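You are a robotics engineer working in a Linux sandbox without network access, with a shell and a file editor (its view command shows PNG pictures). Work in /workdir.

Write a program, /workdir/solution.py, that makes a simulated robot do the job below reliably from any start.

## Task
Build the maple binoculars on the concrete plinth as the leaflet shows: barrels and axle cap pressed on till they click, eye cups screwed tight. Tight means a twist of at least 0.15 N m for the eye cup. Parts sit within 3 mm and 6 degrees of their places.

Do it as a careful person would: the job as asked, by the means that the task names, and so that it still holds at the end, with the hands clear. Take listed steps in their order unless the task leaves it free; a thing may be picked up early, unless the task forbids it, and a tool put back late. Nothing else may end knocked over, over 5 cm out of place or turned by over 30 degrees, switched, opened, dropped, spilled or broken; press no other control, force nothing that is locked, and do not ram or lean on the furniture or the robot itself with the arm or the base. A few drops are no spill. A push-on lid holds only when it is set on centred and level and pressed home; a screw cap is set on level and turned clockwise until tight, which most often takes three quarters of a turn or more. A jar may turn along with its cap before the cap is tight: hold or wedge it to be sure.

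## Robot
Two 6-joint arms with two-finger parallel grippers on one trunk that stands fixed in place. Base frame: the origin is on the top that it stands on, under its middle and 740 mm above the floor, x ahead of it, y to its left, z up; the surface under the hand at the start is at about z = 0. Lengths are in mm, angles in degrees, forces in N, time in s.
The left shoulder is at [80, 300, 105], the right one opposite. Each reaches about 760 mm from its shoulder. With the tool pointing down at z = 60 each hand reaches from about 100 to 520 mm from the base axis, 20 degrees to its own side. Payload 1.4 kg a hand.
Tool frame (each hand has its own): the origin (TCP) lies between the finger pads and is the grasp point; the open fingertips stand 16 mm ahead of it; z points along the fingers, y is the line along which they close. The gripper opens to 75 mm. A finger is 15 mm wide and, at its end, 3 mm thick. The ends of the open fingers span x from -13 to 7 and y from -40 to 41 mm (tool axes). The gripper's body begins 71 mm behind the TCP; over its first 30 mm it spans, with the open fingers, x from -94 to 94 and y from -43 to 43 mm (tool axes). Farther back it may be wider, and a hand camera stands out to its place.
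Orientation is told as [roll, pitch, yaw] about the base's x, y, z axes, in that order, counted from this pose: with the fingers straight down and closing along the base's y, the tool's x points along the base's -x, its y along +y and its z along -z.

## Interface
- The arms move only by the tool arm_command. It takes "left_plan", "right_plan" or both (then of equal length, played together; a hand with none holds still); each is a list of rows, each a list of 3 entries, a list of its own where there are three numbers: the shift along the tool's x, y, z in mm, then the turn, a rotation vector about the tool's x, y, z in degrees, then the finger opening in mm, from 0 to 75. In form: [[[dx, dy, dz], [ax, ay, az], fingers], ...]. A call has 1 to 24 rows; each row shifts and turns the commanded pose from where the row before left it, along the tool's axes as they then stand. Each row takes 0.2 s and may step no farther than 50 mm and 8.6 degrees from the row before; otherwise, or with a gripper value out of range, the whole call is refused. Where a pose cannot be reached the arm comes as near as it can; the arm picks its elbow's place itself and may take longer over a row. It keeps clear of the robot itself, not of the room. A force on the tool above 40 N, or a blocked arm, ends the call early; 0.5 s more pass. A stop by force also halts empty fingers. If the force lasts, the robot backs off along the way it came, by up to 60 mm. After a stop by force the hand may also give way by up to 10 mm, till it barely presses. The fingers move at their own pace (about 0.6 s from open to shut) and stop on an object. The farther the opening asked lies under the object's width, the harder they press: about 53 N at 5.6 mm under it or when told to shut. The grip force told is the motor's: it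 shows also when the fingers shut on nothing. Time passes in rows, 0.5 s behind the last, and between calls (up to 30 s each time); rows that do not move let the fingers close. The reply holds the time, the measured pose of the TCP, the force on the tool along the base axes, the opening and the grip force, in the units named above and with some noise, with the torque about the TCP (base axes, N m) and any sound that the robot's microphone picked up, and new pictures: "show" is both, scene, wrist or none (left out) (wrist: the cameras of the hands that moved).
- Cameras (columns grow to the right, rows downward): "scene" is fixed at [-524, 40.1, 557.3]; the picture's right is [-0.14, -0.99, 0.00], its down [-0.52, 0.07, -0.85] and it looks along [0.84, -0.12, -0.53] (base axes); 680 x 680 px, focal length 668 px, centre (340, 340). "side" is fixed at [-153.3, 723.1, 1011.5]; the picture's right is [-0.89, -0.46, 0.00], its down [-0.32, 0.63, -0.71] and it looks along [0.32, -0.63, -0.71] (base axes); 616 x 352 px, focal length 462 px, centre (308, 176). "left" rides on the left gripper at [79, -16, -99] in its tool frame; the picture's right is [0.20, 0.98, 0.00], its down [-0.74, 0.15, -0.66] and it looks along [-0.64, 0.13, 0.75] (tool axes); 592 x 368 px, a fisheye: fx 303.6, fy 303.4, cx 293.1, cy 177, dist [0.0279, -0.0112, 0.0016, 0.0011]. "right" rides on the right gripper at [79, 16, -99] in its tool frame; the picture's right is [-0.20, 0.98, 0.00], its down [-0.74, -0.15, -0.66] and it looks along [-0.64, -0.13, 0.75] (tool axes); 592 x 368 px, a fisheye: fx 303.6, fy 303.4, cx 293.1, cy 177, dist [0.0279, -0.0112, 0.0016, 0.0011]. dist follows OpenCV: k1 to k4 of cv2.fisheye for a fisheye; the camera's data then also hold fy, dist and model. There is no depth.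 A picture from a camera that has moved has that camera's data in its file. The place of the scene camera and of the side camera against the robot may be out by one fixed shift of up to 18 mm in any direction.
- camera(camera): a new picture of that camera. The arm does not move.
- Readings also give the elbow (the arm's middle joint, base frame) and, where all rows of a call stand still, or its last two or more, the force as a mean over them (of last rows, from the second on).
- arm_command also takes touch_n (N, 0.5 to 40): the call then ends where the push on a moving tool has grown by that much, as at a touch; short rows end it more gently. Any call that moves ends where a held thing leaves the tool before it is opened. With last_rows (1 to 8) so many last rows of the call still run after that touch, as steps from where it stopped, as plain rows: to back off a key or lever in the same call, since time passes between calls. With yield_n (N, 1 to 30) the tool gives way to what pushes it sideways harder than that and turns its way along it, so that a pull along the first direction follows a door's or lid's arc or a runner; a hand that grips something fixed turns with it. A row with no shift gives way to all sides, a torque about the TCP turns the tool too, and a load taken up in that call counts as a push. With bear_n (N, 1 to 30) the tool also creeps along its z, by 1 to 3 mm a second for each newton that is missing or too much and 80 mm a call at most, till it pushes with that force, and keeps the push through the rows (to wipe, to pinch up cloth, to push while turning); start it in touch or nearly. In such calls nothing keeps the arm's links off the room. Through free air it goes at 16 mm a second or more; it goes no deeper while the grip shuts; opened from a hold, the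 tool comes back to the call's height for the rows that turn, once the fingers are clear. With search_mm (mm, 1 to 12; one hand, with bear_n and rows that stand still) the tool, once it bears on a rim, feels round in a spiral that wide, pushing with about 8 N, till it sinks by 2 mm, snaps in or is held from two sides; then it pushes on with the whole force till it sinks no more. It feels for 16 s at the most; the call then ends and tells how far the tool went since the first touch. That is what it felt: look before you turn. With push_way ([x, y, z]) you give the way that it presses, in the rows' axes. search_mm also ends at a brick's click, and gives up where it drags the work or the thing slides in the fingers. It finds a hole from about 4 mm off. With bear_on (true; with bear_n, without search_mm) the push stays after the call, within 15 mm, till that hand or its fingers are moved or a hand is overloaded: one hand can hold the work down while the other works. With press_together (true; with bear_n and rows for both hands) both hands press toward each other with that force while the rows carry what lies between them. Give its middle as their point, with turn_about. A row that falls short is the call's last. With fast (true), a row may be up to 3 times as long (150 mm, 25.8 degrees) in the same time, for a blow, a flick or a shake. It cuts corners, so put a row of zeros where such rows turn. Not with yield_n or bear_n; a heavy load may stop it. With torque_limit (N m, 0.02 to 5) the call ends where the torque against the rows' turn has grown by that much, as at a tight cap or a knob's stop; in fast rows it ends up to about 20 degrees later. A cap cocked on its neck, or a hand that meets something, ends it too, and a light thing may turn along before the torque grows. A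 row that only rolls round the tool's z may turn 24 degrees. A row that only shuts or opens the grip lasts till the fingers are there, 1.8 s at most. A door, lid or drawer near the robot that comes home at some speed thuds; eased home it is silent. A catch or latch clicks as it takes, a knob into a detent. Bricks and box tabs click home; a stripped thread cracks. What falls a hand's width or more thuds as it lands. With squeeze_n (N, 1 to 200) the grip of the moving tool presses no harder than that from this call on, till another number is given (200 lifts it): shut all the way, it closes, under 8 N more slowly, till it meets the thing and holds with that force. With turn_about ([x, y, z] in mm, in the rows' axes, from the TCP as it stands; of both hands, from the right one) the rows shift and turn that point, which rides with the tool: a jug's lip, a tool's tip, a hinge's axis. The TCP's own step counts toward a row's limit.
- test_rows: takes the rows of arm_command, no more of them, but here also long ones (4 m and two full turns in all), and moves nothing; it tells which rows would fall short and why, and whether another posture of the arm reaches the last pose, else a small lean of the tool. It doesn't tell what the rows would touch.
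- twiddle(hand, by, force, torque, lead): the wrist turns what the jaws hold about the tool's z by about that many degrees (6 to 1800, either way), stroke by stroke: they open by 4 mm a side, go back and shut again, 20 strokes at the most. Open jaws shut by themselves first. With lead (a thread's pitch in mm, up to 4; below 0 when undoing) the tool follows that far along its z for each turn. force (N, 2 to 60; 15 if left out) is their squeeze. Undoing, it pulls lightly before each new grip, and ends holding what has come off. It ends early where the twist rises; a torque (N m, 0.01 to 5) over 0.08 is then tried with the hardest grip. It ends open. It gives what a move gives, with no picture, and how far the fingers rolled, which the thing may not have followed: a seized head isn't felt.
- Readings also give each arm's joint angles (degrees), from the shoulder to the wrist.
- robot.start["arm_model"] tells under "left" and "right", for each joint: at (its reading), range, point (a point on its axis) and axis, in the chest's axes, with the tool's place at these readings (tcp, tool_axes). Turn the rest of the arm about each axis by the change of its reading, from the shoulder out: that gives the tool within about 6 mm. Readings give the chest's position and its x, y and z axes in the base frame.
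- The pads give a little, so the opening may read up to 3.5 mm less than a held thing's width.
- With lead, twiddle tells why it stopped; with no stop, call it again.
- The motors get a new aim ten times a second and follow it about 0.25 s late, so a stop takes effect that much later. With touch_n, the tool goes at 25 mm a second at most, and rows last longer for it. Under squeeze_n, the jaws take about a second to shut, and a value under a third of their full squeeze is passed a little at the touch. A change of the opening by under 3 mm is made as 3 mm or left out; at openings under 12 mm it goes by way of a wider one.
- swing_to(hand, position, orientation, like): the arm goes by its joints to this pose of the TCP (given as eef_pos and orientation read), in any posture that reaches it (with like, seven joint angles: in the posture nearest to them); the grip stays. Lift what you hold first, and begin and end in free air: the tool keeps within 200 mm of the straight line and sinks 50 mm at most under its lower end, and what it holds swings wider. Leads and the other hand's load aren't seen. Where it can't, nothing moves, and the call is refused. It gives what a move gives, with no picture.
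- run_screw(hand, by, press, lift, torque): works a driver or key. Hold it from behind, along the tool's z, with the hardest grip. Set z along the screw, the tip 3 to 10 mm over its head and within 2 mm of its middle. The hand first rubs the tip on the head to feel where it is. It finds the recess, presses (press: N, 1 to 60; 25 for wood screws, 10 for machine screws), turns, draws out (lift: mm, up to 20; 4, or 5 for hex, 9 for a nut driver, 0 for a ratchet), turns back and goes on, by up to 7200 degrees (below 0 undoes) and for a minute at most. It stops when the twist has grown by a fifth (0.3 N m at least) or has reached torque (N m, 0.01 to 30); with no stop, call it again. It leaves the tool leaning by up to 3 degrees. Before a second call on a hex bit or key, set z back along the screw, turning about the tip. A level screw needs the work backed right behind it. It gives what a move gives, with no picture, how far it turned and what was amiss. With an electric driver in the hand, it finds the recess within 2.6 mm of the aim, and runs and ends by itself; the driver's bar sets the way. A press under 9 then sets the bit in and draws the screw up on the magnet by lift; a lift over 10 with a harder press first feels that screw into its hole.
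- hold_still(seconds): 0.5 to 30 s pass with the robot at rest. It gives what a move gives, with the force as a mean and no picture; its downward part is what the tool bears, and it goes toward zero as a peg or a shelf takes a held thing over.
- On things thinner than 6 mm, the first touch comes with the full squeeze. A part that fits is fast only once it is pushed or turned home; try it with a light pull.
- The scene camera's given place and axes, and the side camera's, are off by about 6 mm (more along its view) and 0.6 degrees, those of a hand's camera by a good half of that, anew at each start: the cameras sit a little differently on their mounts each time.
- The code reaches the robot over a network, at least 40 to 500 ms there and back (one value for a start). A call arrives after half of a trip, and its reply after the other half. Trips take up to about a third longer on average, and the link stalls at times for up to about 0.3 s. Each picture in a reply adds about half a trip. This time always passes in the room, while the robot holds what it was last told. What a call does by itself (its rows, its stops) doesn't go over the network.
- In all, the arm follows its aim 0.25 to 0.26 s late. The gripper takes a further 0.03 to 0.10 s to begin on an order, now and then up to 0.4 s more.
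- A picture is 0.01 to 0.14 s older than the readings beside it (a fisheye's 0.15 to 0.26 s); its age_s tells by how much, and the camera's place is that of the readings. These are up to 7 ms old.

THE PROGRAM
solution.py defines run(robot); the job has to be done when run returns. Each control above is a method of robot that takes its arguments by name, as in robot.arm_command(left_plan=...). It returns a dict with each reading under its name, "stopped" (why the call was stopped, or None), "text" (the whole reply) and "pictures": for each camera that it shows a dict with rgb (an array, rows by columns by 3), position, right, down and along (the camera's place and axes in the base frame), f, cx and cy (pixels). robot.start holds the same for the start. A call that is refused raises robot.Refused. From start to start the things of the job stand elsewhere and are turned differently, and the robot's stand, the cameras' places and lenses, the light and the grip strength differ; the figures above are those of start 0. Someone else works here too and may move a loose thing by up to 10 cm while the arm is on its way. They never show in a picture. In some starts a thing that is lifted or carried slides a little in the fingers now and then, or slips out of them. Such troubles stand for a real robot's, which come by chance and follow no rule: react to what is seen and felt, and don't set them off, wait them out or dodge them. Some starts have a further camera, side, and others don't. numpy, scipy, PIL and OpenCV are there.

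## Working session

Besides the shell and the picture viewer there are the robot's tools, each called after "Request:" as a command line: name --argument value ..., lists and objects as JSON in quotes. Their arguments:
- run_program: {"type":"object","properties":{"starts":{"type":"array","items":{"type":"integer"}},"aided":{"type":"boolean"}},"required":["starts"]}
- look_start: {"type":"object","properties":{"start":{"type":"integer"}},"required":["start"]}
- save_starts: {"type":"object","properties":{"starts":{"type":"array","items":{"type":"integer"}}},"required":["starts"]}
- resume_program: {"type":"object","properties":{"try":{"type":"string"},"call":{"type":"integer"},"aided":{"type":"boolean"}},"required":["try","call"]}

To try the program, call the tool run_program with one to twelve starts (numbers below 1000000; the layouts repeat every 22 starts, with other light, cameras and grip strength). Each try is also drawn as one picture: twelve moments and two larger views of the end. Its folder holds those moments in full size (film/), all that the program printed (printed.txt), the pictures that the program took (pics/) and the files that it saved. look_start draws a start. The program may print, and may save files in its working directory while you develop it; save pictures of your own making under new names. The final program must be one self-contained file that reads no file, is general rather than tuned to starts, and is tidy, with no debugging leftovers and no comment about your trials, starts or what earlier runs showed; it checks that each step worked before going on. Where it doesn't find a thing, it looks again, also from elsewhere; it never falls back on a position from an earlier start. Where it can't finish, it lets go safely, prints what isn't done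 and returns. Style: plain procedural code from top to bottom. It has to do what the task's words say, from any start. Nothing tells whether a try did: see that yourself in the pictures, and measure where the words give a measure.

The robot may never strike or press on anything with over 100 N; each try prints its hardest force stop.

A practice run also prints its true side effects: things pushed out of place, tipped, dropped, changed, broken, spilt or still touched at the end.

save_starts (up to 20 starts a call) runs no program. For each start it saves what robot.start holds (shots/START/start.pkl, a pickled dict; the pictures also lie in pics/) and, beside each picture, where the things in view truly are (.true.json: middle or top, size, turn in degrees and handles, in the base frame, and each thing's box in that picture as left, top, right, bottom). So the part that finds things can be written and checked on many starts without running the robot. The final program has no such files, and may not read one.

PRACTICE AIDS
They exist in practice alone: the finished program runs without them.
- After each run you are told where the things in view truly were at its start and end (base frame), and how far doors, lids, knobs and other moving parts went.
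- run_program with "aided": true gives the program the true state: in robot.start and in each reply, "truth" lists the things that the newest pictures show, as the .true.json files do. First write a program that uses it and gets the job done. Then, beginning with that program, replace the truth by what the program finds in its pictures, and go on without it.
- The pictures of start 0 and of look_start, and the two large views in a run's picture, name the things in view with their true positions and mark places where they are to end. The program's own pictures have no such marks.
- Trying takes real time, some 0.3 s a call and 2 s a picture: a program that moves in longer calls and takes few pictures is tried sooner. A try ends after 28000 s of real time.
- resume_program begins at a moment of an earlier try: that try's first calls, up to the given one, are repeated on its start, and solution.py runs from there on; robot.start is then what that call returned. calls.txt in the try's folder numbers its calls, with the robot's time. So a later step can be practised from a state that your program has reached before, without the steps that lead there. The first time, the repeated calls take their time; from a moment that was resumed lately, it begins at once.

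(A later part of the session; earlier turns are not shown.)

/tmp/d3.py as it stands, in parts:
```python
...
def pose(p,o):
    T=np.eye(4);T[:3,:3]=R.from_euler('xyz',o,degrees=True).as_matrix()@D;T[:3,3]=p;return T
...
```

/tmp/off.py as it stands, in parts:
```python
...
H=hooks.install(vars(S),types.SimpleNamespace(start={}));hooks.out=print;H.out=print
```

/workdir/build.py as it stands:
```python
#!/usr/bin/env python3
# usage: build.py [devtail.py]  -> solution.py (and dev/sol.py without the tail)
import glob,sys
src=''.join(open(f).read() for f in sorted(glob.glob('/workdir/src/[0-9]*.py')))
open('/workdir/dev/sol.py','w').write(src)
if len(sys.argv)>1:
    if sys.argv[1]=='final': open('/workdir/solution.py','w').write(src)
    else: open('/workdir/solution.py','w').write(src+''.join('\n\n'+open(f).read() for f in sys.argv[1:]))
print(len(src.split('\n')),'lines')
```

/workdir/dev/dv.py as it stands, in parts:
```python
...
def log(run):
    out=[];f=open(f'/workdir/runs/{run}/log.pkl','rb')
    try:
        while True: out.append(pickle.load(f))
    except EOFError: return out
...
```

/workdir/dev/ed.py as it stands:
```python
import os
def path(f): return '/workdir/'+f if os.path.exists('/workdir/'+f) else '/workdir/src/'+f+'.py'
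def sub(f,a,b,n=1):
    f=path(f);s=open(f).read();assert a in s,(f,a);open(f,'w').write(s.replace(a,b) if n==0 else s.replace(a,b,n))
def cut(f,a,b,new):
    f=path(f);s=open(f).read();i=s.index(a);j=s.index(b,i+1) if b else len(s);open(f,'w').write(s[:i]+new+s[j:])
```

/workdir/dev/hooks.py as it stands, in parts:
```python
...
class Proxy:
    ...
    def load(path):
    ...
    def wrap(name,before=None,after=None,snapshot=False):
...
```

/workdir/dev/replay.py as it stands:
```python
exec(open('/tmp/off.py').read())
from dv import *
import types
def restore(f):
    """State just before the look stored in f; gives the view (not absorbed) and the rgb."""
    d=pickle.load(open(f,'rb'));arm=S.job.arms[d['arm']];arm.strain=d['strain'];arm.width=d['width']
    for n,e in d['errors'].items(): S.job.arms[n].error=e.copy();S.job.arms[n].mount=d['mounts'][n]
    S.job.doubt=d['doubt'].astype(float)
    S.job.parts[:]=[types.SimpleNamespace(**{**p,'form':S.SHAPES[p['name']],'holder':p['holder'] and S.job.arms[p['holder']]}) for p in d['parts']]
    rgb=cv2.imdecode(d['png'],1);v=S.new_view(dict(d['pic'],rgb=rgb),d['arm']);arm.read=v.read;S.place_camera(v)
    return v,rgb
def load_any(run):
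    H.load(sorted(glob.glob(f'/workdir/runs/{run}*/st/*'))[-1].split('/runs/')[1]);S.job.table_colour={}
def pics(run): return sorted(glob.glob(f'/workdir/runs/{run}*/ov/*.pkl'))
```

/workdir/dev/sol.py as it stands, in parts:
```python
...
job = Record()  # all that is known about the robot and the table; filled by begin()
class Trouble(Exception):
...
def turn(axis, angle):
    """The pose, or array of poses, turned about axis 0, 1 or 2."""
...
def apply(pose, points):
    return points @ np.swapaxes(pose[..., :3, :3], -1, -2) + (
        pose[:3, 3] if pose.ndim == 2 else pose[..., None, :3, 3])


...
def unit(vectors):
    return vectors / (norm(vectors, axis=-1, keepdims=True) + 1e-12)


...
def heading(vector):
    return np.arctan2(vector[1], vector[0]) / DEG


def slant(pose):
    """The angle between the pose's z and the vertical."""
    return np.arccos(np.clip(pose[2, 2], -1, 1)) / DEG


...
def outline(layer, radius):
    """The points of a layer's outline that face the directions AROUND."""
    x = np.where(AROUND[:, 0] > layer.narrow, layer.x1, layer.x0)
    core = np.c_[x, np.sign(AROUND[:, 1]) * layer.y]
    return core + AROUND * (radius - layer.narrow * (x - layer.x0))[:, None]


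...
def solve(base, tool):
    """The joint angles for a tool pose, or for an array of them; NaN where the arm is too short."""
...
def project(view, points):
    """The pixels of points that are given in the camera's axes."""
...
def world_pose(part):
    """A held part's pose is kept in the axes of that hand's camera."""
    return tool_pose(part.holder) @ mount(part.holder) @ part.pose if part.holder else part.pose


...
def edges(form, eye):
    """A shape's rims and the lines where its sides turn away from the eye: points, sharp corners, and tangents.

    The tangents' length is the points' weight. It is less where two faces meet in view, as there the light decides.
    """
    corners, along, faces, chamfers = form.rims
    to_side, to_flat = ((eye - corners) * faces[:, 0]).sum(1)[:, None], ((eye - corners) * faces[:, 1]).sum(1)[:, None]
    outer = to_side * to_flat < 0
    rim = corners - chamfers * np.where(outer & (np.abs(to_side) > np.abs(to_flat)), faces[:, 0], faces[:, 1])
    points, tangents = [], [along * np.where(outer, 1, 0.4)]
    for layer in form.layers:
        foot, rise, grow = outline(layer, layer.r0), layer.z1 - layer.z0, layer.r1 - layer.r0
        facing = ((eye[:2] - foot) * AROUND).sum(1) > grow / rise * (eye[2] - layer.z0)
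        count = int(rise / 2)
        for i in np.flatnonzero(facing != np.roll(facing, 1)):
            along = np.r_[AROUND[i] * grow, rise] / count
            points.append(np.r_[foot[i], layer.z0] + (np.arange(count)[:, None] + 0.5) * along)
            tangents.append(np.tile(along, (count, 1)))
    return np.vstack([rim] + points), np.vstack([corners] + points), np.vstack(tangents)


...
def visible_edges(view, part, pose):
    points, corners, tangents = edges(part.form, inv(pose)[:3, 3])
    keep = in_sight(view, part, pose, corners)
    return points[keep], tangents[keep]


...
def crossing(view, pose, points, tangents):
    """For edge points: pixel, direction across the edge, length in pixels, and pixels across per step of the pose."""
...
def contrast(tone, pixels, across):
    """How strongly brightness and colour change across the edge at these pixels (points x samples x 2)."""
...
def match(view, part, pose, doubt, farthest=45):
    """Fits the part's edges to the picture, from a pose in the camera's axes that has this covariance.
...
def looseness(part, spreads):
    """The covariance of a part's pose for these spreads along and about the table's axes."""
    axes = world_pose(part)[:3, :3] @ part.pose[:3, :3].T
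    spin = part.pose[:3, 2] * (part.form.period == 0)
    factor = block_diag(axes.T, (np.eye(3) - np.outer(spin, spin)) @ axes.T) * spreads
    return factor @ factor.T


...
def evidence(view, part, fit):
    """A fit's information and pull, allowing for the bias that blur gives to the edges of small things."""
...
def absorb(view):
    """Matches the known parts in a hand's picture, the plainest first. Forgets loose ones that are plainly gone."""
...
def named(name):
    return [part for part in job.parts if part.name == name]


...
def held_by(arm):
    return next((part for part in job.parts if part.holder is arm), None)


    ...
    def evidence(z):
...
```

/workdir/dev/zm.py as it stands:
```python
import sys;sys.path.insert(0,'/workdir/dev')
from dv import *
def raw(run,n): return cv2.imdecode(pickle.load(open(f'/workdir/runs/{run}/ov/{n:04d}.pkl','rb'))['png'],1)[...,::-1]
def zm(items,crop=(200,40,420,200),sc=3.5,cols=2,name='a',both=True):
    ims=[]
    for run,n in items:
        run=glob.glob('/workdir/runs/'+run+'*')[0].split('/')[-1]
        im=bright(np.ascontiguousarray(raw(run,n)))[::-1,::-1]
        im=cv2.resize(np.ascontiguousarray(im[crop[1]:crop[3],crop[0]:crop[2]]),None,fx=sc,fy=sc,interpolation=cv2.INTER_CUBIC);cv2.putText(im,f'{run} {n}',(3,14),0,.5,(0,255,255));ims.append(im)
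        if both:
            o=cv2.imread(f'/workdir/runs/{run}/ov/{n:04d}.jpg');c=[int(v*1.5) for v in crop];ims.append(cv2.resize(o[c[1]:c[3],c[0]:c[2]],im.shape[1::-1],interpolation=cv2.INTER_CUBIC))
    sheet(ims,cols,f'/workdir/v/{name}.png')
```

```bash
cd /workdir; python3 - <<'E'
import sys;sys.path.insert(0,'dev')
from zm import *
zm([('033_start33',256),('033_start33',281),('033_start33',291)],crop=(150,0,450,230),sc=2.4,cols=2,name='a')
E
```

```text
(no output)
```

View /workdir/v/a.png

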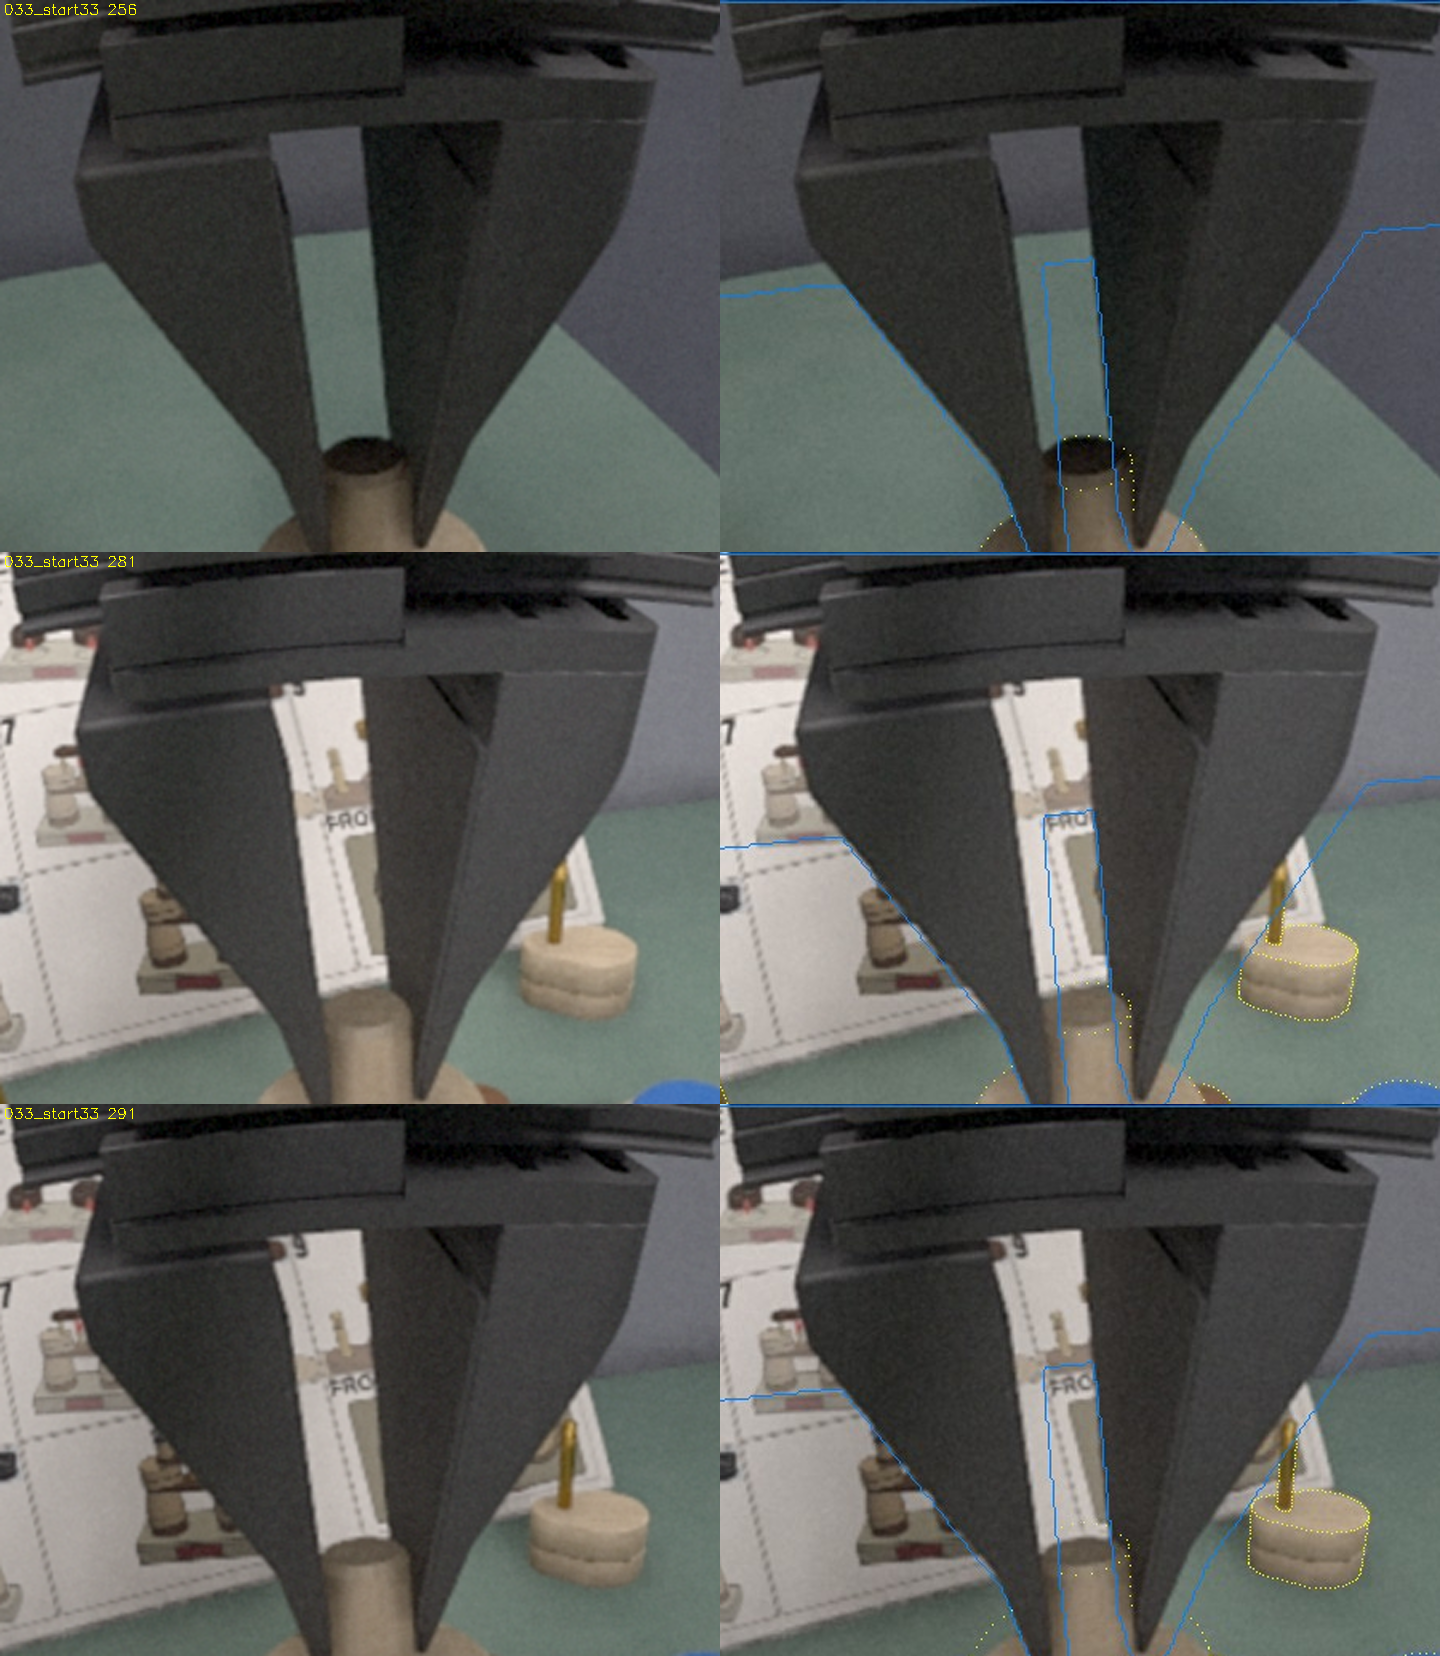

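```bash
cd /workdir; python3 - <<'E'
import sys;sys.path.insert(0,'dev')
from zm import *
zm([('033_start33',256),('033_start33',281),('033_start33',291)],crop=(190,168,440,368),sc=2.6,cols=2,name='a')
E
```

```text
(no output)
```

View /workdir/v/a.png

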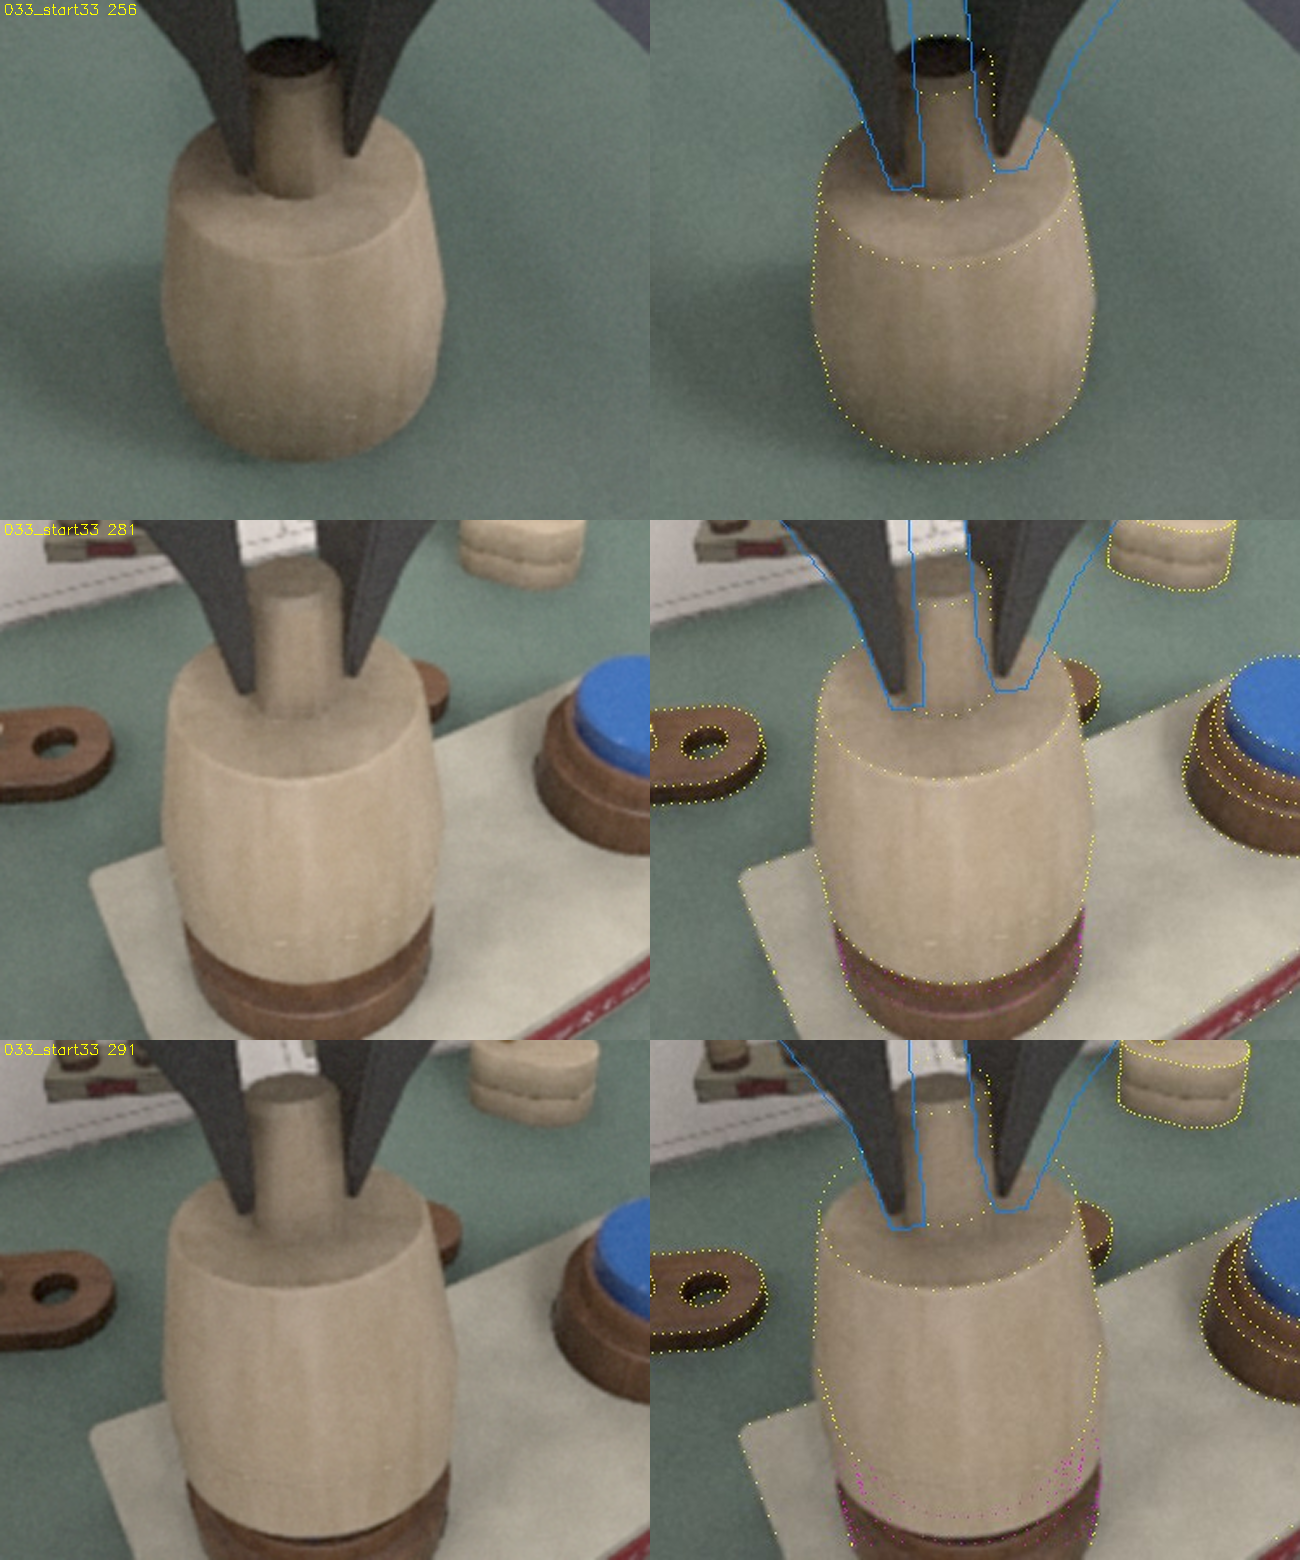

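```bash
cd /workdir; cat /tmp/off.py; cat > /tmp/bias.py <<'E'
exec(open('/workdir/dev/replay.py').read())
import re
TN={'barrel':'maple barrel','lens':'objective lens','bridge':'axle bridge','yoke':'eyepiece yoke','plinth':'concrete plinth'}
def true_of(truth,name,guess):
    c=[t for t in truth if t['name']==TN.get(name,name)]
    return min(c,key=lambda t:np.linalg.norm(np.array(t['centre'])-guess)) if c else None
def lineups(run):
    out=[];cur=None;last=None
    for l in open(f'/workdir/runs/{run}/log.txt'):
        m=re.match(r'\[(\d+)\] +(\w+)',l)
        if not m: continue
        if m[2]=='carry_out' and '===' in l: cur=int(l.split('===')[1].split()[0]);first=True
        if m[2]=='line_up' and first: out.append((cur,int(m[1])));first=False
    return out
res={}
for run in sorted(os.path.basename(p) for p in glob.glob('/workdir/runs/033_*')):
    for k,n in lineups(run):
        f=f'/workdir/runs/{run}/ov/{n:04d}.pkl'
        if not os.path.exists(f): continue
        sn=[s for s in sorted(glob.glob(f'/workdir/runs/{run}/st/*engage*')) if int(os.path.basename(s)[:4])<=n][-1]
        H.load(sn.split('/runs/')[1]);steps=S.job.steps
        v,rgb=restore(f);S.absorb(v);truth=pickle.load(open(f,'rb'))['truth']
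        h=S.held_by(v.arm);w=S.world_pose(h);st=steps[k]
        g=[p for p in S.job.parts if p.number==st.guides[0][0].part.number][0]
        pl=S.named('plinth')[0];tp=true_of(truth,'plinth',np.zeros(3))
        if not tp: continue
        off=np.array(tp['centre'])-S.apply(pl.pose,pl.form.middle);dy=S.wrap(tp['yaw']-S.heading(pl.pose[:,0]),180)
        R=S.turn(2,dy)[:3,:3]
        ch,cg=S.apply(w,h.form.middle),S.apply(g.pose,g.form.middle)
        th,tg=true_of(truth,h.name,ch+off),true_of(truth,g.name,cg+off)
        if not th or not tg: continue
        e=R.T@(np.array(th['centre'])-tg['centre'])-(ch-cg)
        u=S.unit((w-v.pose)[:2,3]);A=np.array([u,[-u[1],u[0]]])
        res.setdefault(h.name,[]).append(np.r_[A@e[:2],e[2],th['tilt'],S.slant(w),A@w[:2,2]/S.DEG])
        if h.name=='barrel': print(run,n,res[h.name][-1])
for k,r in res.items(): r=np.array(r);print(k,len(r),'true-est mean',r[:,:3].mean(0),'sd',r[:,:3].std(0),'tilt true/est',r[:,3:5].mean(0))
E
python3 /tmp/bias.py
```

```text
import numpy as np,cv2;import sys,os,time;sys.path.insert(0,'/workdir/dev');os.makedirs('/tmp/w',exist_ok=True);os.chdir('/tmp/w')
import sol as S,hooks,types
H=hooks.install(vars(S),types.SimpleNamespace(start={}));hooks.out=print;H.out=printTraceback (most recent call last):
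  File "/tmp/bias.py", line 21, in <module>
    H.load(sn.split('/runs/')[1]);steps=S.job.steps
    ~~~~~~^^^^^^^^^^^^^^^^^^^^^^^
  File "/workdir/dev/hooks.py", line 42, in load
    n,d=Un(open(glob.glob('/workdir/runs/'+path+'*')[0],'rb')).load();vars(S.job).clear();vars(S.job).update(d);S.job.robot=P;P.n=n;S.job.mishaps=(S.Trouble,P.Refused,ValueError,IndexError)
                                                                                                                                                             ^^^^^^^^^
  File "/workdir/dev/hooks.py", line 12, in __getattr__
    f=getattr(s._r,name)
AttributeError: 'types.SimpleNamespace' object has no attribute 'Refused'
```

```bash
cd /workdir; sed -i 's/SimpleNamespace(start={})/SimpleNamespace(start={},Refused=KeyError)/' /tmp/off.py; cp /tmp/off.py dev/off.py; python3 /tmp/bias.py
```

```text
033_start25 250 [-0.44 -0.16 -0.47  1.    0.41  0.4   0.07]
033_start25 278 [-0.69 -0.17 -0.18  2.    0.07 -0.06  0.02]
033_start29 236 [-1.27 -0.16 -0.15  2.    0.18  0.16 -0.07]
033_start29 269 [-1.6  -0.53  0.16  1.    0.62  0.61 -0.11]
033_start30 202 [-1.44  0.02 -0.51  1.    0.2   0.19  0.07]
033_start30 237 [ 0.19 -0.23  0.09  2.    0.74 -0.74 -0.03]
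033_start31 293 [-0.27 -0.41 -0.58  1.    0.23  0.16  0.16]
033_start32 240 [ 0.96  0.3   0.15  2.    0.4  -0.4   0.05]
033_start32 273 [ 0.53 -0.14 -0.02  1.    0.08 -0.05  0.06]
033_start33 281 [ 0.14  0.09 -0.93  2.    0.21  0.1   0.18]
033_start35 221 [-0.2  -0.29  0.2   2.    0.41 -0.15  0.38]
033_start35 255 [ 0.56  0.55 -0.45  2.    0.42 -0.34 -0.25]
033_start37 240 [-1.29  0.8  -0.7   1.    0.83  0.82 -0.11]
033_start37 282 [ 0.03 -0.46  0.08  1.    0.43  0.38 -0.2 ]
033_start39 229 [ 0.54 -0.04 -0.74  2.    0.03 -0.02  0.03]
033_start39 264 [-0.18  0.25 -0.06  2.    0.35 -0.11 -0.33]
lens hood 17 true-est mean [0.18 0.29 0.28] sd [0.64 0.58 0.34] tilt true/est [0.41 0.32]
lens 17 true-est mean [-0.19 -0.01 -0.53] sd [0.39 0.43 0.33] tilt true/est [0.53 0.41]
barrel 16 true-est mean [-0.28 -0.04 -0.26] sd [0.77 0.35 0.36] tilt true/est [1.56 0.35]
bridge 6 true-est mean [ 0.1  -0.55 -0.75] sd [0.22 0.52 0.56] tilt true/est [0.33 0.46]
prism housing 11 true-est mean [-0.03 -0.32 -0.37] sd [0.59 0.65 0.33] tilt true/est [0.91 0.46]
yoke 5 true-est mean [-0.15 -0.26  0.29] sd [0.53 0.43 0.13] tilt true/est [0.6  0.62]
focus ring 6 true-est mean [-0.49  0.02  0.42] sd [0.42 0.3  0.4 ] tilt true/est [1.   0.72]
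dioptre ring 4 true-est mean [ 0.44 -0.    0.13] sd [0.8  0.61 0.42] tilt true/est [1.   1.09]
long eyepiece 5 true-est mean [-0.73  0.12  0.56] sd [0.62 0.43 0.12] tilt true/est [1.2  0.87]
short eyepiece 4 true-est mean [-0.32  0.08  0.28] sd [0.33 0.43 0.44] tilt true/est [1.   0.64]
eye cup 10 true-est mean [  1.61  35.59 -41.54] sd [31.37 70.85 75.43] tilt true/est [0.5  0.79]
```

```bash
cd /workdir; cat > /tmp/prof.py <<'E'
exec(open('/workdir/dev/replay.py').read())
import re
name=sys.argv[1]
def held_looks(run,name):
    out=[];cur=None
    for l in open(f'/workdir/runs/{run}/log.txt'):
        m=re.match(r'\[(\d+)\] +(\w+) ?(.*)',l)
        if not m: continue
        if m[2]=='put_on' and m[3].startswith(name): cur=int(m[1]);k=0
        elif m[2]=='look' and cur and k<3: out.append((cur,int(m[1])));k+=1
        elif m[2]=='carry_out': cur=None
    return out
data=[]
for run in sorted(os.path.basename(p) for p in glob.glob('/workdir/runs/033_*')):
    for n0,n in held_looks(run,name):
        H.load(f'{run}/st/{n0:04d}_put_on');arm=[a for a in S.job.arms.values() if S.held_by(a)][0];p0=S.held_by(arm).pose.copy();d0=S.job.doubt[S.held_by(arm).slot,S.held_by(arm).slot].copy()
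        v,rgb=restore(f'/workdir/runs/{run}/ov/{n:04d}.pkl');h=S.held_by(v.arm)
        if h: data.append((run,n,p0,d0))
pickle.dump(data,open(f'/tmp/held_{name}.pkl','wb'));print(len(data))
E
for n in barrel ; do python3 /tmp/prof.py $n; done
cat > /tmp/prof2.py <<'E'
exec(open('/workdir/dev/replay.py').read())
name=sys.argv[1];data=pickle.load(open(f'/tmp/held_{name}.pkl','rb'));load_any('033_start25')
G={};offs=np.arange(-5,5.01,.5)
for run,n,p0,d0 in data:
    v,rgb=restore(f'/workdir/runs/{run}/ov/{n:04d}.pkl');h=S.held_by(v.arm);h.pose=p0
    P,T=S.visible_edges(v,h,p0);px,ac,ln,bs=S.crossing(v,p0,P,T)
    eye=S.inv(p0)[:3,3];u=S.unit(eye[:2])
    # orient across: outward from the image of the axis point at the same height
    c=S.project(v,S.apply(p0,P*[0,0,1]));ac=ac*np.sign(((px-c)*ac).sum(1))[:,None]
    st=S.contrast(v.tone,px[:,None]+ac[:,None]*offs[:,None],ac)
    f=S.unit(P[:,:2])@u;vert=np.abs(S.unit(T)[:,2])>.5
    for i in range(len(P)):
        key=('side z%d'%(P[i,2]//18*18) if vert[i] else 'rim z%.0f r%.0f %s'%(round(P[i,2]/4)*4,round(np.hypot(*P[i,:2])/4)*4,'front' if f[i]>.5 else 'back' if f[i]<-.3 else 'flank'))
        G.setdefault(key,[]).append(st[i])
print(' '*30,offs)
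for k in sorted(G):
    m=np.mean(G[k],0)
    if len(G[k])>20: print('%-24s %4d'%(k,len(G[k])),' '.join('%3.0f'%(100*x) for x in m),' peak',offs[m.argmax()])
E
python3 /tmp/prof2.py barrel
```

```text
54
                               [-5.  -4.5 -4.  -3.5 -3.  -2.5 -2.  -1.5 -1.  -0.5  0.   0.5  1.   1.5  2.   2.5  3.   3.5  4.   4.5  5. ]
rim z0 r28 flank          432   9   9   9   9   9  11  14  20  31  45  52  49  39  32  25  18  14  10   8   7   7  peak 0.0
rim z0 r28 front         1242   6   6   7   8  11  17  28  54 102 156 184 166 117  67  41  32  29  27  26  26  26  peak 0.0
rim z52 r20 back          370   7   7   7   8  10  15  25  41  61  79  85  76  59  42  30  24  20  18  18  18  18  peak 0.0
rim z52 r20 flank         777   6   7   8  12  19  28  35  37  39  51  66  72  68  57  45  37  32  28  25  23  21  peak 0.5
rim z52 r20 front         972   7  12  23  36  45  43  31  17  14  19  19  14   9   7   6   5   5   5   5   4   5  peak -3.0
rim z52 r8 flank           99  16  15  15  16  16  15  14  13  19  27  31  28  22  16  12  11  11  11  11  11  11  peak 0.0
rim z52 r8 front          363  11  10  10  11  11  10   8  10  18  26  29  26  20  16  12   9   9   9  10  11  11  peak 0.0
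rim z72 r8 back            36  13  14  16  22  32  45  61 101 147 166 148 107  63  54  64  64  61  56  55  52  51  peak -0.5
rim z72 r8 flank           89  27  29  29  28  28  32  41  52  59  60  55  43  31  25  23  19  14  11  10  10  12  peak -0.5
rim z72 r8 front          333  67  56  38  26  20  17  16  17  22  28  34  35  31  25  20  17  15  13  11  11  10  peak -5.0
rim z76 r8 back           288   6   7   8   9  14  24  47  88 134 167 165 126  79  48  36  34  31  29  28  27  26  peak -0.5
side z0                   864   9   9   9  10  12  14  18  24  35  48  57  55  43  29  19  13   9   8   7   7   8  peak 0.0
side z18                  972   9  10  10  11  13  17  23  35  53  73  86  83  66  45  29  18  13  10   8   8   7  peak 0.0
side z36                  883  12  13  15  17  20  23  28  40  59  82  98  95  77  52  32  20  13  10   9   8   8  peak 0.0
side z54                  105  43  43  43  40  38  42  54  76  92  92  85  61  36  23  22  20  22  22  23  21  21  peak -0.5
side z72                   23  26  26  29  30  31  38  54  63  65  56  42  26  15  10   7   6   6   6  10  14  18  peak -1.0
```

```bash
cd /workdir; for n in "lens hood" lens bridge "prism housing" yoke "focus ring" "dioptre ring" "axle cap" "long eyepiece" "short eyepiece" "eye cup"; do python3 /tmp/prof.py "$n" >/dev/null & 
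while [ $(jobs -r | wc -l) -ge 2 ]; do sleep 0.5; done; done; wait
cat > /tmp/prof3.py <<'E'
exec(open('/workdir/dev/replay.py').read())
load_any('033_start25')
for name in sys.argv[1:] or ["lens hood","lens","barrel","bridge","prism housing","yoke","focus ring","dioptre ring","axle cap","long eyepiece","short eyepiece","eye cup"]:
    data=pickle.load(open(f'/tmp/held_{name}.pkl','rb'));R=[]
    for run,n,p0,d0 in data:
        v,rgb=restore(f'/workdir/runs/{run}/ov/{n:04d}.pkl');h=S.held_by(v.arm);h.pose=p0
        if h.name!=name: continue
        loose=d0+S.looseness(h,S.SLIP);fit=S.match(v,h,p0,loose)
        if not fit: continue
        I,pull=S.evidence(v,h,fit);g=[pull@d@np.linalg.solve(np.eye(6)+I@d,pull) for d in (d0,loose)]
        step=loose@np.linalg.solve(np.eye(6)+I@loose,pull)
        w=S.world_pose(h);u=S.unit((w-v.pose)[:2,3]);A=np.array([[u[0],u[1],0],[-u[1],u[0],0],[0,0,1]])@v.pose[:3,:3]
        R.append(np.r_[A@step[:3],A@step[3:],fit.share,g[1]-g[0]])
    R=np.array(R);print('%-15s'%name,len(R),'med',np.median(R[:,:7],0),'mad',1.5*np.median(np.abs(R-np.median(R,0)),0)[:6],'gain pct',np.percentile(R[:,7],[50,90,100]).round(),'slid',(R[:,7]>12).sum())
E
python3 /tmp/prof3.py
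```

```text
lens hood       54 med [-0.09 -0.    0.08 -0.02  0.02 -0.    0.79] mad [0.15 0.07 0.1  0.14 0.16 0.01] gain pct [ 1. 13. 46.] slid 6
lens            54 med [-0.47 -0.01  0.33 -0.03  0.15 -0.    0.97] mad [0.34 0.09 0.28 0.32 0.27 0.  ] gain pct [2. 5. 7.] slid 0
barrel          54 med [-0.39 -0.01 -0.13 -0.1   1.74 -0.01  0.81] mad [0.14 0.15 0.23 0.22 0.25 0.01] gain pct [32. 41. 47.] slid 43
bridge          21 med [-0.18 -0.01  0.23  0.    0.1  -0.03  0.94] mad [0.12 0.04 0.18 0.1  0.12 0.09] gain pct [ 2. 13. 37.] slid 3
prism housing   39 med [-0.16  0.    0.    0.1   0.22  0.03  0.92] mad [0.27 0.14 0.21 0.16 0.31 0.4 ] gain pct [ 4. 12. 40.] slid 4
yoke            18 med [-0.03 -0.06  0.05 -0.49 -0.    0.04  0.96] mad [0.28 0.06 0.1  0.4  0.12 0.07] gain pct [2. 5. 6.] slid 0
focus ring      18 med [-0.48 -0.07  0.29  0.13  0.86 -0.    0.87] mad [0.18 0.08 0.27 0.3  0.29 0.  ] gain pct [2. 4. 5.] slid 0
dioptre ring    18 med [-0.71 -0.08  0.26 -0.03  0.84 -0.    0.92] mad [0.26 0.1  0.25 0.43 0.45 0.  ] gain pct [ 2.  6. 10.] slid 0
axle cap        18 med [ 0.07 -0.06 -0.11 -0.22  0.49  0.    0.95] mad [0.16 0.09 0.14 0.72 1.2  0.  ] gain pct [ 1.  7. 11.] slid 0
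long eyepiece   18 med [-0.31 -0.03  0.01 -0.31  0.2   0.    0.94] mad [0.43 0.1  0.07 0.22 1.16 0.  ] gain pct [ 2.  7. 10.] slid 0
short eyepiece  18 med [-0.41 -0.    0.03 -0.37  1.2  -0.    0.87] mad [0.62 0.1  0.28 0.47 0.98 0.01] gain pct [ 3. 15. 18.] slid 3
eye cup         30 med [-0.04  0.    0.04 -0.01  0.1  -0.    0.89] mad [0.18 0.05 0.11 0.46 0.15 0.  ] gain pct [1. 3. 6.] slid 0
```

```bash
cd /workdir; cp -r src /tmp/src_bak4; python3 - <<'E'
import sys;sys.path.insert(0,'dev')
from ed import *
sub('3_see','''    The tangents' length is the points' weight. It is less where two faces meet in view, as there the light decides.
''','''    The tangents' length is the points' weight. It is less where two faces meet in view, as there the light decides,
    and well rounded corners count only where they are part of the outline.
''')
sub('3_see','''    points, tangents = [], [along * np.where(outer, 1, 0.4)]
''','''    plain = (outer | (chamfers < 0.65))[:, 0]
    points, tangents = [], [(along * np.where(outer, 1, 0.4))[plain]]
''')
sub('3_see','return np.vstack([rim] + points), np.vstack([corners] + points), np.vstack(tangents)','return np.vstack([rim[plain]] + points), np.vstack([corners[plain]] + points), np.vstack(tangents)')
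E
./build.py; python3 /tmp/prof3.py barrel lens bridge "prism housing"; python3 /tmp/prof2.py barrel; for n in "focus ring" "short eyepiece" "long eyepiece" lens; do python3 /tmp/prof2.py "$n" | tail -n +2; echo; done
```

```text
2331 lines
barrel          54 med [-0.03 -0.03  0.19 -0.17 -0.3  -0.    0.94] mad [0.1  0.14 0.18 0.23 0.34 0.01] gain pct [ 2. 10. 31.] slid 6
lens            54 med [-0.37 -0.01  0.19  0.03  0.05  0.    0.98] mad [0.38 0.09 0.26 0.47 0.42 0.  ] gain pct [ 2.  5. 17.] slid 1
bridge          21 med [-0.18 -0.01  0.26  0.01  0.13 -0.03  0.95] mad [0.14 0.04 0.18 0.11 0.13 0.08] gain pct [ 3. 14. 39.] slid 3
prism housing   39 med [-0.16  0.    0.    0.1   0.23  0.03  0.92] mad [0.28 0.14 0.21 0.16 0.32 0.39] gain pct [ 4. 12. 40.] slid 4
                               [-5.  -4.5 -4.  -3.5 -3.  -2.5 -2.  -1.5 -1.  -0.5  0.   0.5  1.   1.5  2.   2.5  3.   3.5  4.   4.5  5. ]
rim z0 r28 flank          432   9   9   9   9   9  11  14  20  31  45  52  49  39  32  25  18  14  10   8   7   7  peak 0.0
rim z0 r28 front         1242   6   6   7   8  11  17  28  54 102 156 184 166 117  67  41  32  29  27  26  26  26  peak 0.0
rim z52 r20 back          370   7   7   7   8  10  15  25  41  61  79  85  76  59  42  30  24  20  18  18  18  18  peak 0.0
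rim z52 r20 flank         483   6   6   7   9  15  25  36  43  50  69  90  96  85  63  42  27  20  16  14  13  13  peak 0.5
rim z52 r8 flank           99  16  15  15  16  16  15  14  13  19  27  31  28  22  16  12  11  11  11  11  11  11  peak 0.0
rim z52 r8 front          363  11  10  10  11  11  10   8  10  18  26  29  26  20  16  12   9   9   9  10  11  11  peak 0.0
rim z72 r8 back            36  13  14  16  22  32  45  61 101 147 166 148 107  63  54  64  64  61  56  55  52  51  peak -0.5
rim z72 r8 flank           47  22  24  27  30  33  40  54  64  65  60  49  31  18  18  23  21  16  12   9   8   9  peak -1.0
rim z76 r8 back           288   6   7   8   9  14  24  47  88 134 167 165 126  79  48  36  34  31  29  28  27  26  peak -0.5
side z0                   864   9   9   9  10  12  14  18  24  35  48  57  55  43  29  19  13   9   8   7   7   8  peak 0.0
side z18                  972   9  10  10  11  13  17  23  35  53  73  86  83  66  45  29  18  13  10   8   8   7  peak 0.0
side z36                  883  12  13  15  17  20  23  28  40  59  82  98  95  77  52  32  20  13  10   9   8   8  peak 0.0
side z54                  105  43  43  43  40  38  42  54  76  92  92  85  61  36  23  22  20  22  22  23  21  21  peak -0.5
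side z72                   23  26  26  29  30  31  38  54  63  65  56  42  26  15  10   7   6   6   6  10  14  18  peak -1.0
rim z0 r12 flank           87  13  12  12  12  14  19  30  53  83 109 124 120 100  70  45  29  22  19  18  18  20  peak 0.0
rim z0 r12 front          183   5   5   5   7   9  16  28  47  73 100 115 114  93  66  44  32  27  25  25  26  28  peak 0.0
rim z12 r12 back          195  15  13  11  10  11  15  27  59 104 145 164 146 106  62  31  18  16  16  17  17  18  peak 0.0
rim z12 r12 flank          33  21  20  17  18  20  24  32  44  50  47  38  28  23  22  24  27  30  28  22  19  16  peak -1.0
rim z12 r12 front         186  12  14  15  19  27  40  53  59  53  37  28  28  25  20  14  10   8   8   8   8   9  peak -1.5
rim z12 r4 back            90  50  40  30  24  22  20  22  31  47  62  67  67  68  64  53  41  32  27  27  29  35  peak 1.0
rim z12 r4 flank           54  26  23  21  19  18  19  21  31  43  52  60  60  50  37  26  17  12  10  10  12  13  peak 0.0
rim z12 r4 front           72  54  40  28  21  19  21  30  46  64  83  94  85  59  34  18  12  13  14  14  14  17  peak 0.0
side z0                    73  14  14  15  17  19  20  22  30  47  70  94 114 110  86  60  39  25  21  23  26  33  peak 0.5

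rim z0 r12 flank           78   5   5   5   7   9  13  24  46  78 108 125 119  93  63  38  26  23  24  27  24  21  peak 0.0
rim z0 r12 front          180   4   4   5   6   8  13  22  39  64  90 106 104  88  66  47  33  26  25  23  20  19  peak 0.0
rim z12 r12 back          175  18  18  19  19  19  23  51  94 136 162 153 115  76  45  30  27  26  26  25  24  24  peak -0.5
rim z12 r12 flank          43  33  38  38  49  68  77  85  79  64  44  35  38  38  37  36  33  25  21  17  17  14  peak -2.0
rim z12 r12 front         170  17  22  36  56  75  89  90  82  66  60  60  50  32  24  18  13  11  10  10  11  11  peak -2.0
rim z12 r4 back            90  22  21  18  15  17  20  22  33  47  68  90  98  91  79  68  51  32  21  20  22  26  peak 0.5
rim z12 r4 flank           54  20  19  20  20  23  31  44  60  78  95 100  88  68  48  42  36  25  17  15  16  17  peak 0.0
rim z12 r4 front           72  26  26  23  21  22  34  62 106 149 170 155 118  75  41  24  20  16  15  24  33  37  peak -0.5
side z0                    40  14  15  15  14  16  19  26  40  78 115 130 121  92  57  35  36  46  46  44  43  39  peak 0.0

rim z0 r12 flank          102   6   6   6   8  11  16  24  41  62  83  92  87  75  56  42  37  36  34  32  30  29  peak 0.0
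rim z0 r12 front          180   4   4   5   5   7  11  20  36  57  77  90  90  76  58  42  32  26  22  19  17  15  peak 0.5
rim z24 r12 back          180  26  27  26  24  22  21  32  60  98 128 133 114  79  45  25  17  15  14  14  14  14  peak 0.0
rim z24 r12 flank          42  11  12  16  21  27  32  34  33  31  31  31  30  25  20  17  14  13  12  12  12  14  peak -2.0
rim z24 r12 front         168  51  44  35  28  32  44  59  67  65  64  66  63  51  36  21  13   9   7   7   7   8  peak -1.5
rim z24 r4 back            90  37  46  50  49  42  34  31  36  46  57  65  80  88  95  92  81  65  56  57  63  70  peak 1.5
rim z24 r4 flank           54  35  37  40  41  43  43  39  43  49  54  56  51  41  34  30  31  30  27  25  22  22  peak 0.0
rim z24 r4 front           72  56  61  66  69  69  62  58  56  60  70  77  71  54  37  29  32  43  53  64  70  72  peak 0.0
side z0                   144  10   9   9  10  12  16  23  39  63  88 103 103  90  67  46  33  27  24  23  23  25  peak 0.5
side z18                   36  31  31  30  30  28  28  30  38  59  81  88  84  67  50  33  22  16  17  18  20  19  peak 0.0

rim z0 r16 back            54  21  18  16  15  15  20  29  46  79 110 124 107  74  40  16   9   8   7   7   7   7  peak 0.0
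rim z0 r20 back            30  36  48  72  99 100  91  87  83  67  54  62  68  63  47  25  13  10   8   7   6   6  peak -3.0
rim z0 r20 flank          270  20  21  24  27  33  42  54  69  90 117 142 151 137 106  76  54  40  32  27  24  22  peak 0.5
rim z0 r20 front          897   8   8   9  12  20  34  56  87 128 172 204 210 188 149 108  73  48  33  25  23  25  peak 0.5
rim z0 r28 flank          435   9  10  11  12  15  19  27  40  59  79  90  85  68  52  43  39  36  33  29  24  20  peak 0.0
rim z0 r28 front         1266   6   7   8  10  14  18  26  43  67  89  97  85  61  40  28  24  24  27  30  35  40  peak 0.0
rim z12 r20 back          217  10  11  14  20  31  46  66  92 121 143 150 137 110  79  55  37  26  20  17  17  16  peak 0.0
rim z12 r20 flank         132  16  20  26  36  50  67  86 107 128 141 140 126 101  77  57  43  35  29  25  24  25  peak -0.5
rim z16 r20 back          783   7   7   8  11  18  31  52  80 115 145 157 145 119  87  59  40  28  22  19  19  19  peak 0.0
rim z24 r16 back          966  10   9   9   9   9  10  13  23  40  58  63  48  25  43  65  71  59  41  26  19  17  peak 2.5
rim z24 r16 flank         420   8   9   9  10  11  15  19  26  35  42  44  39  32  34  35  34  30  27  26  25  24  peak 0.0
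rim z24 r20 back         1143  46  51  49  41  43  55  58  51  38  27  23  23  24  24  21  17  13  10   9   9   9  peak -2.0
rim z24 r20 flank         225  28  26  22  17  14  12  11  13  15  18  23  28  32  35  35  36  38  41  43  44  43  peak 4.5
rim z24 r24 flank         408  24  25  26  26  26  25  23  22  21  21  21  22  27  32  34  30  23  16  11   9   9  peak 2.0
rim z24 r24 front        1044  14  14  15  15  16  16  17  19  21  22  23  23  20  16  14  13  15  16  17  20  30  peak 5.0
rim z24 r28 back           93  23  20  19  20  23  27  32  40  61  90 114 124 115  91  63  42  29  23  21  20  20  peak 0.5
rim z24 r28 flank         444  18  18  18  19  22  28  35  43  53  65  77  76  66  51  46  48  53  54  55  53  50  peak 0.0
rim z24 r28 front        1263  16  21  29  42  59  68  61  40  29  42  50  46  34  24  17  15  14  14  13  13  14  peak -2.5
rim z32 r20 back         1161   6   6   6   6   7   9  14  26  41  52  54  47  48  67  97 134 165 171 147 106  69  peak 3.5
rim z32 r20 flank         753  12  11  11  11  11  14  20  32  47  61  67  62  52  44  36  33  37  52  71  86  91  peak 5.0
rim z32 r20 front         948   9   9   9  11  14  20  30  47  69  87  92  84  72  66  62  55  39  28  29  31  29  peak 0.0
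rim z32 r24 back         1260  15  23  31  37  38  36  39  55  87 124 148 144 115  78  49  33  27  24  22  21  21  peak 0.0
rim z32 r24 flank         828  60  56  47  38  29  23  25  36  54  72  83  85  78  67  55  45  37  32  28  26  24  peak 0.5
rim z32 r24 front        1044  59  72  76  70  58  49  47  49  44  32  28  32  32  26  20  16  14  13  13  13  13  peak -4.0
side z0                  1073  15  17  18  21  25  31  42  59  79 100 110 106  87  62  41  28  22  19  18  19  18  peak 0.0
side z18                  537  35  32  29  28  29  31  35  41  49  56  62  63  61  58  55  50  44  39  36  35  34  peak 0.5
```

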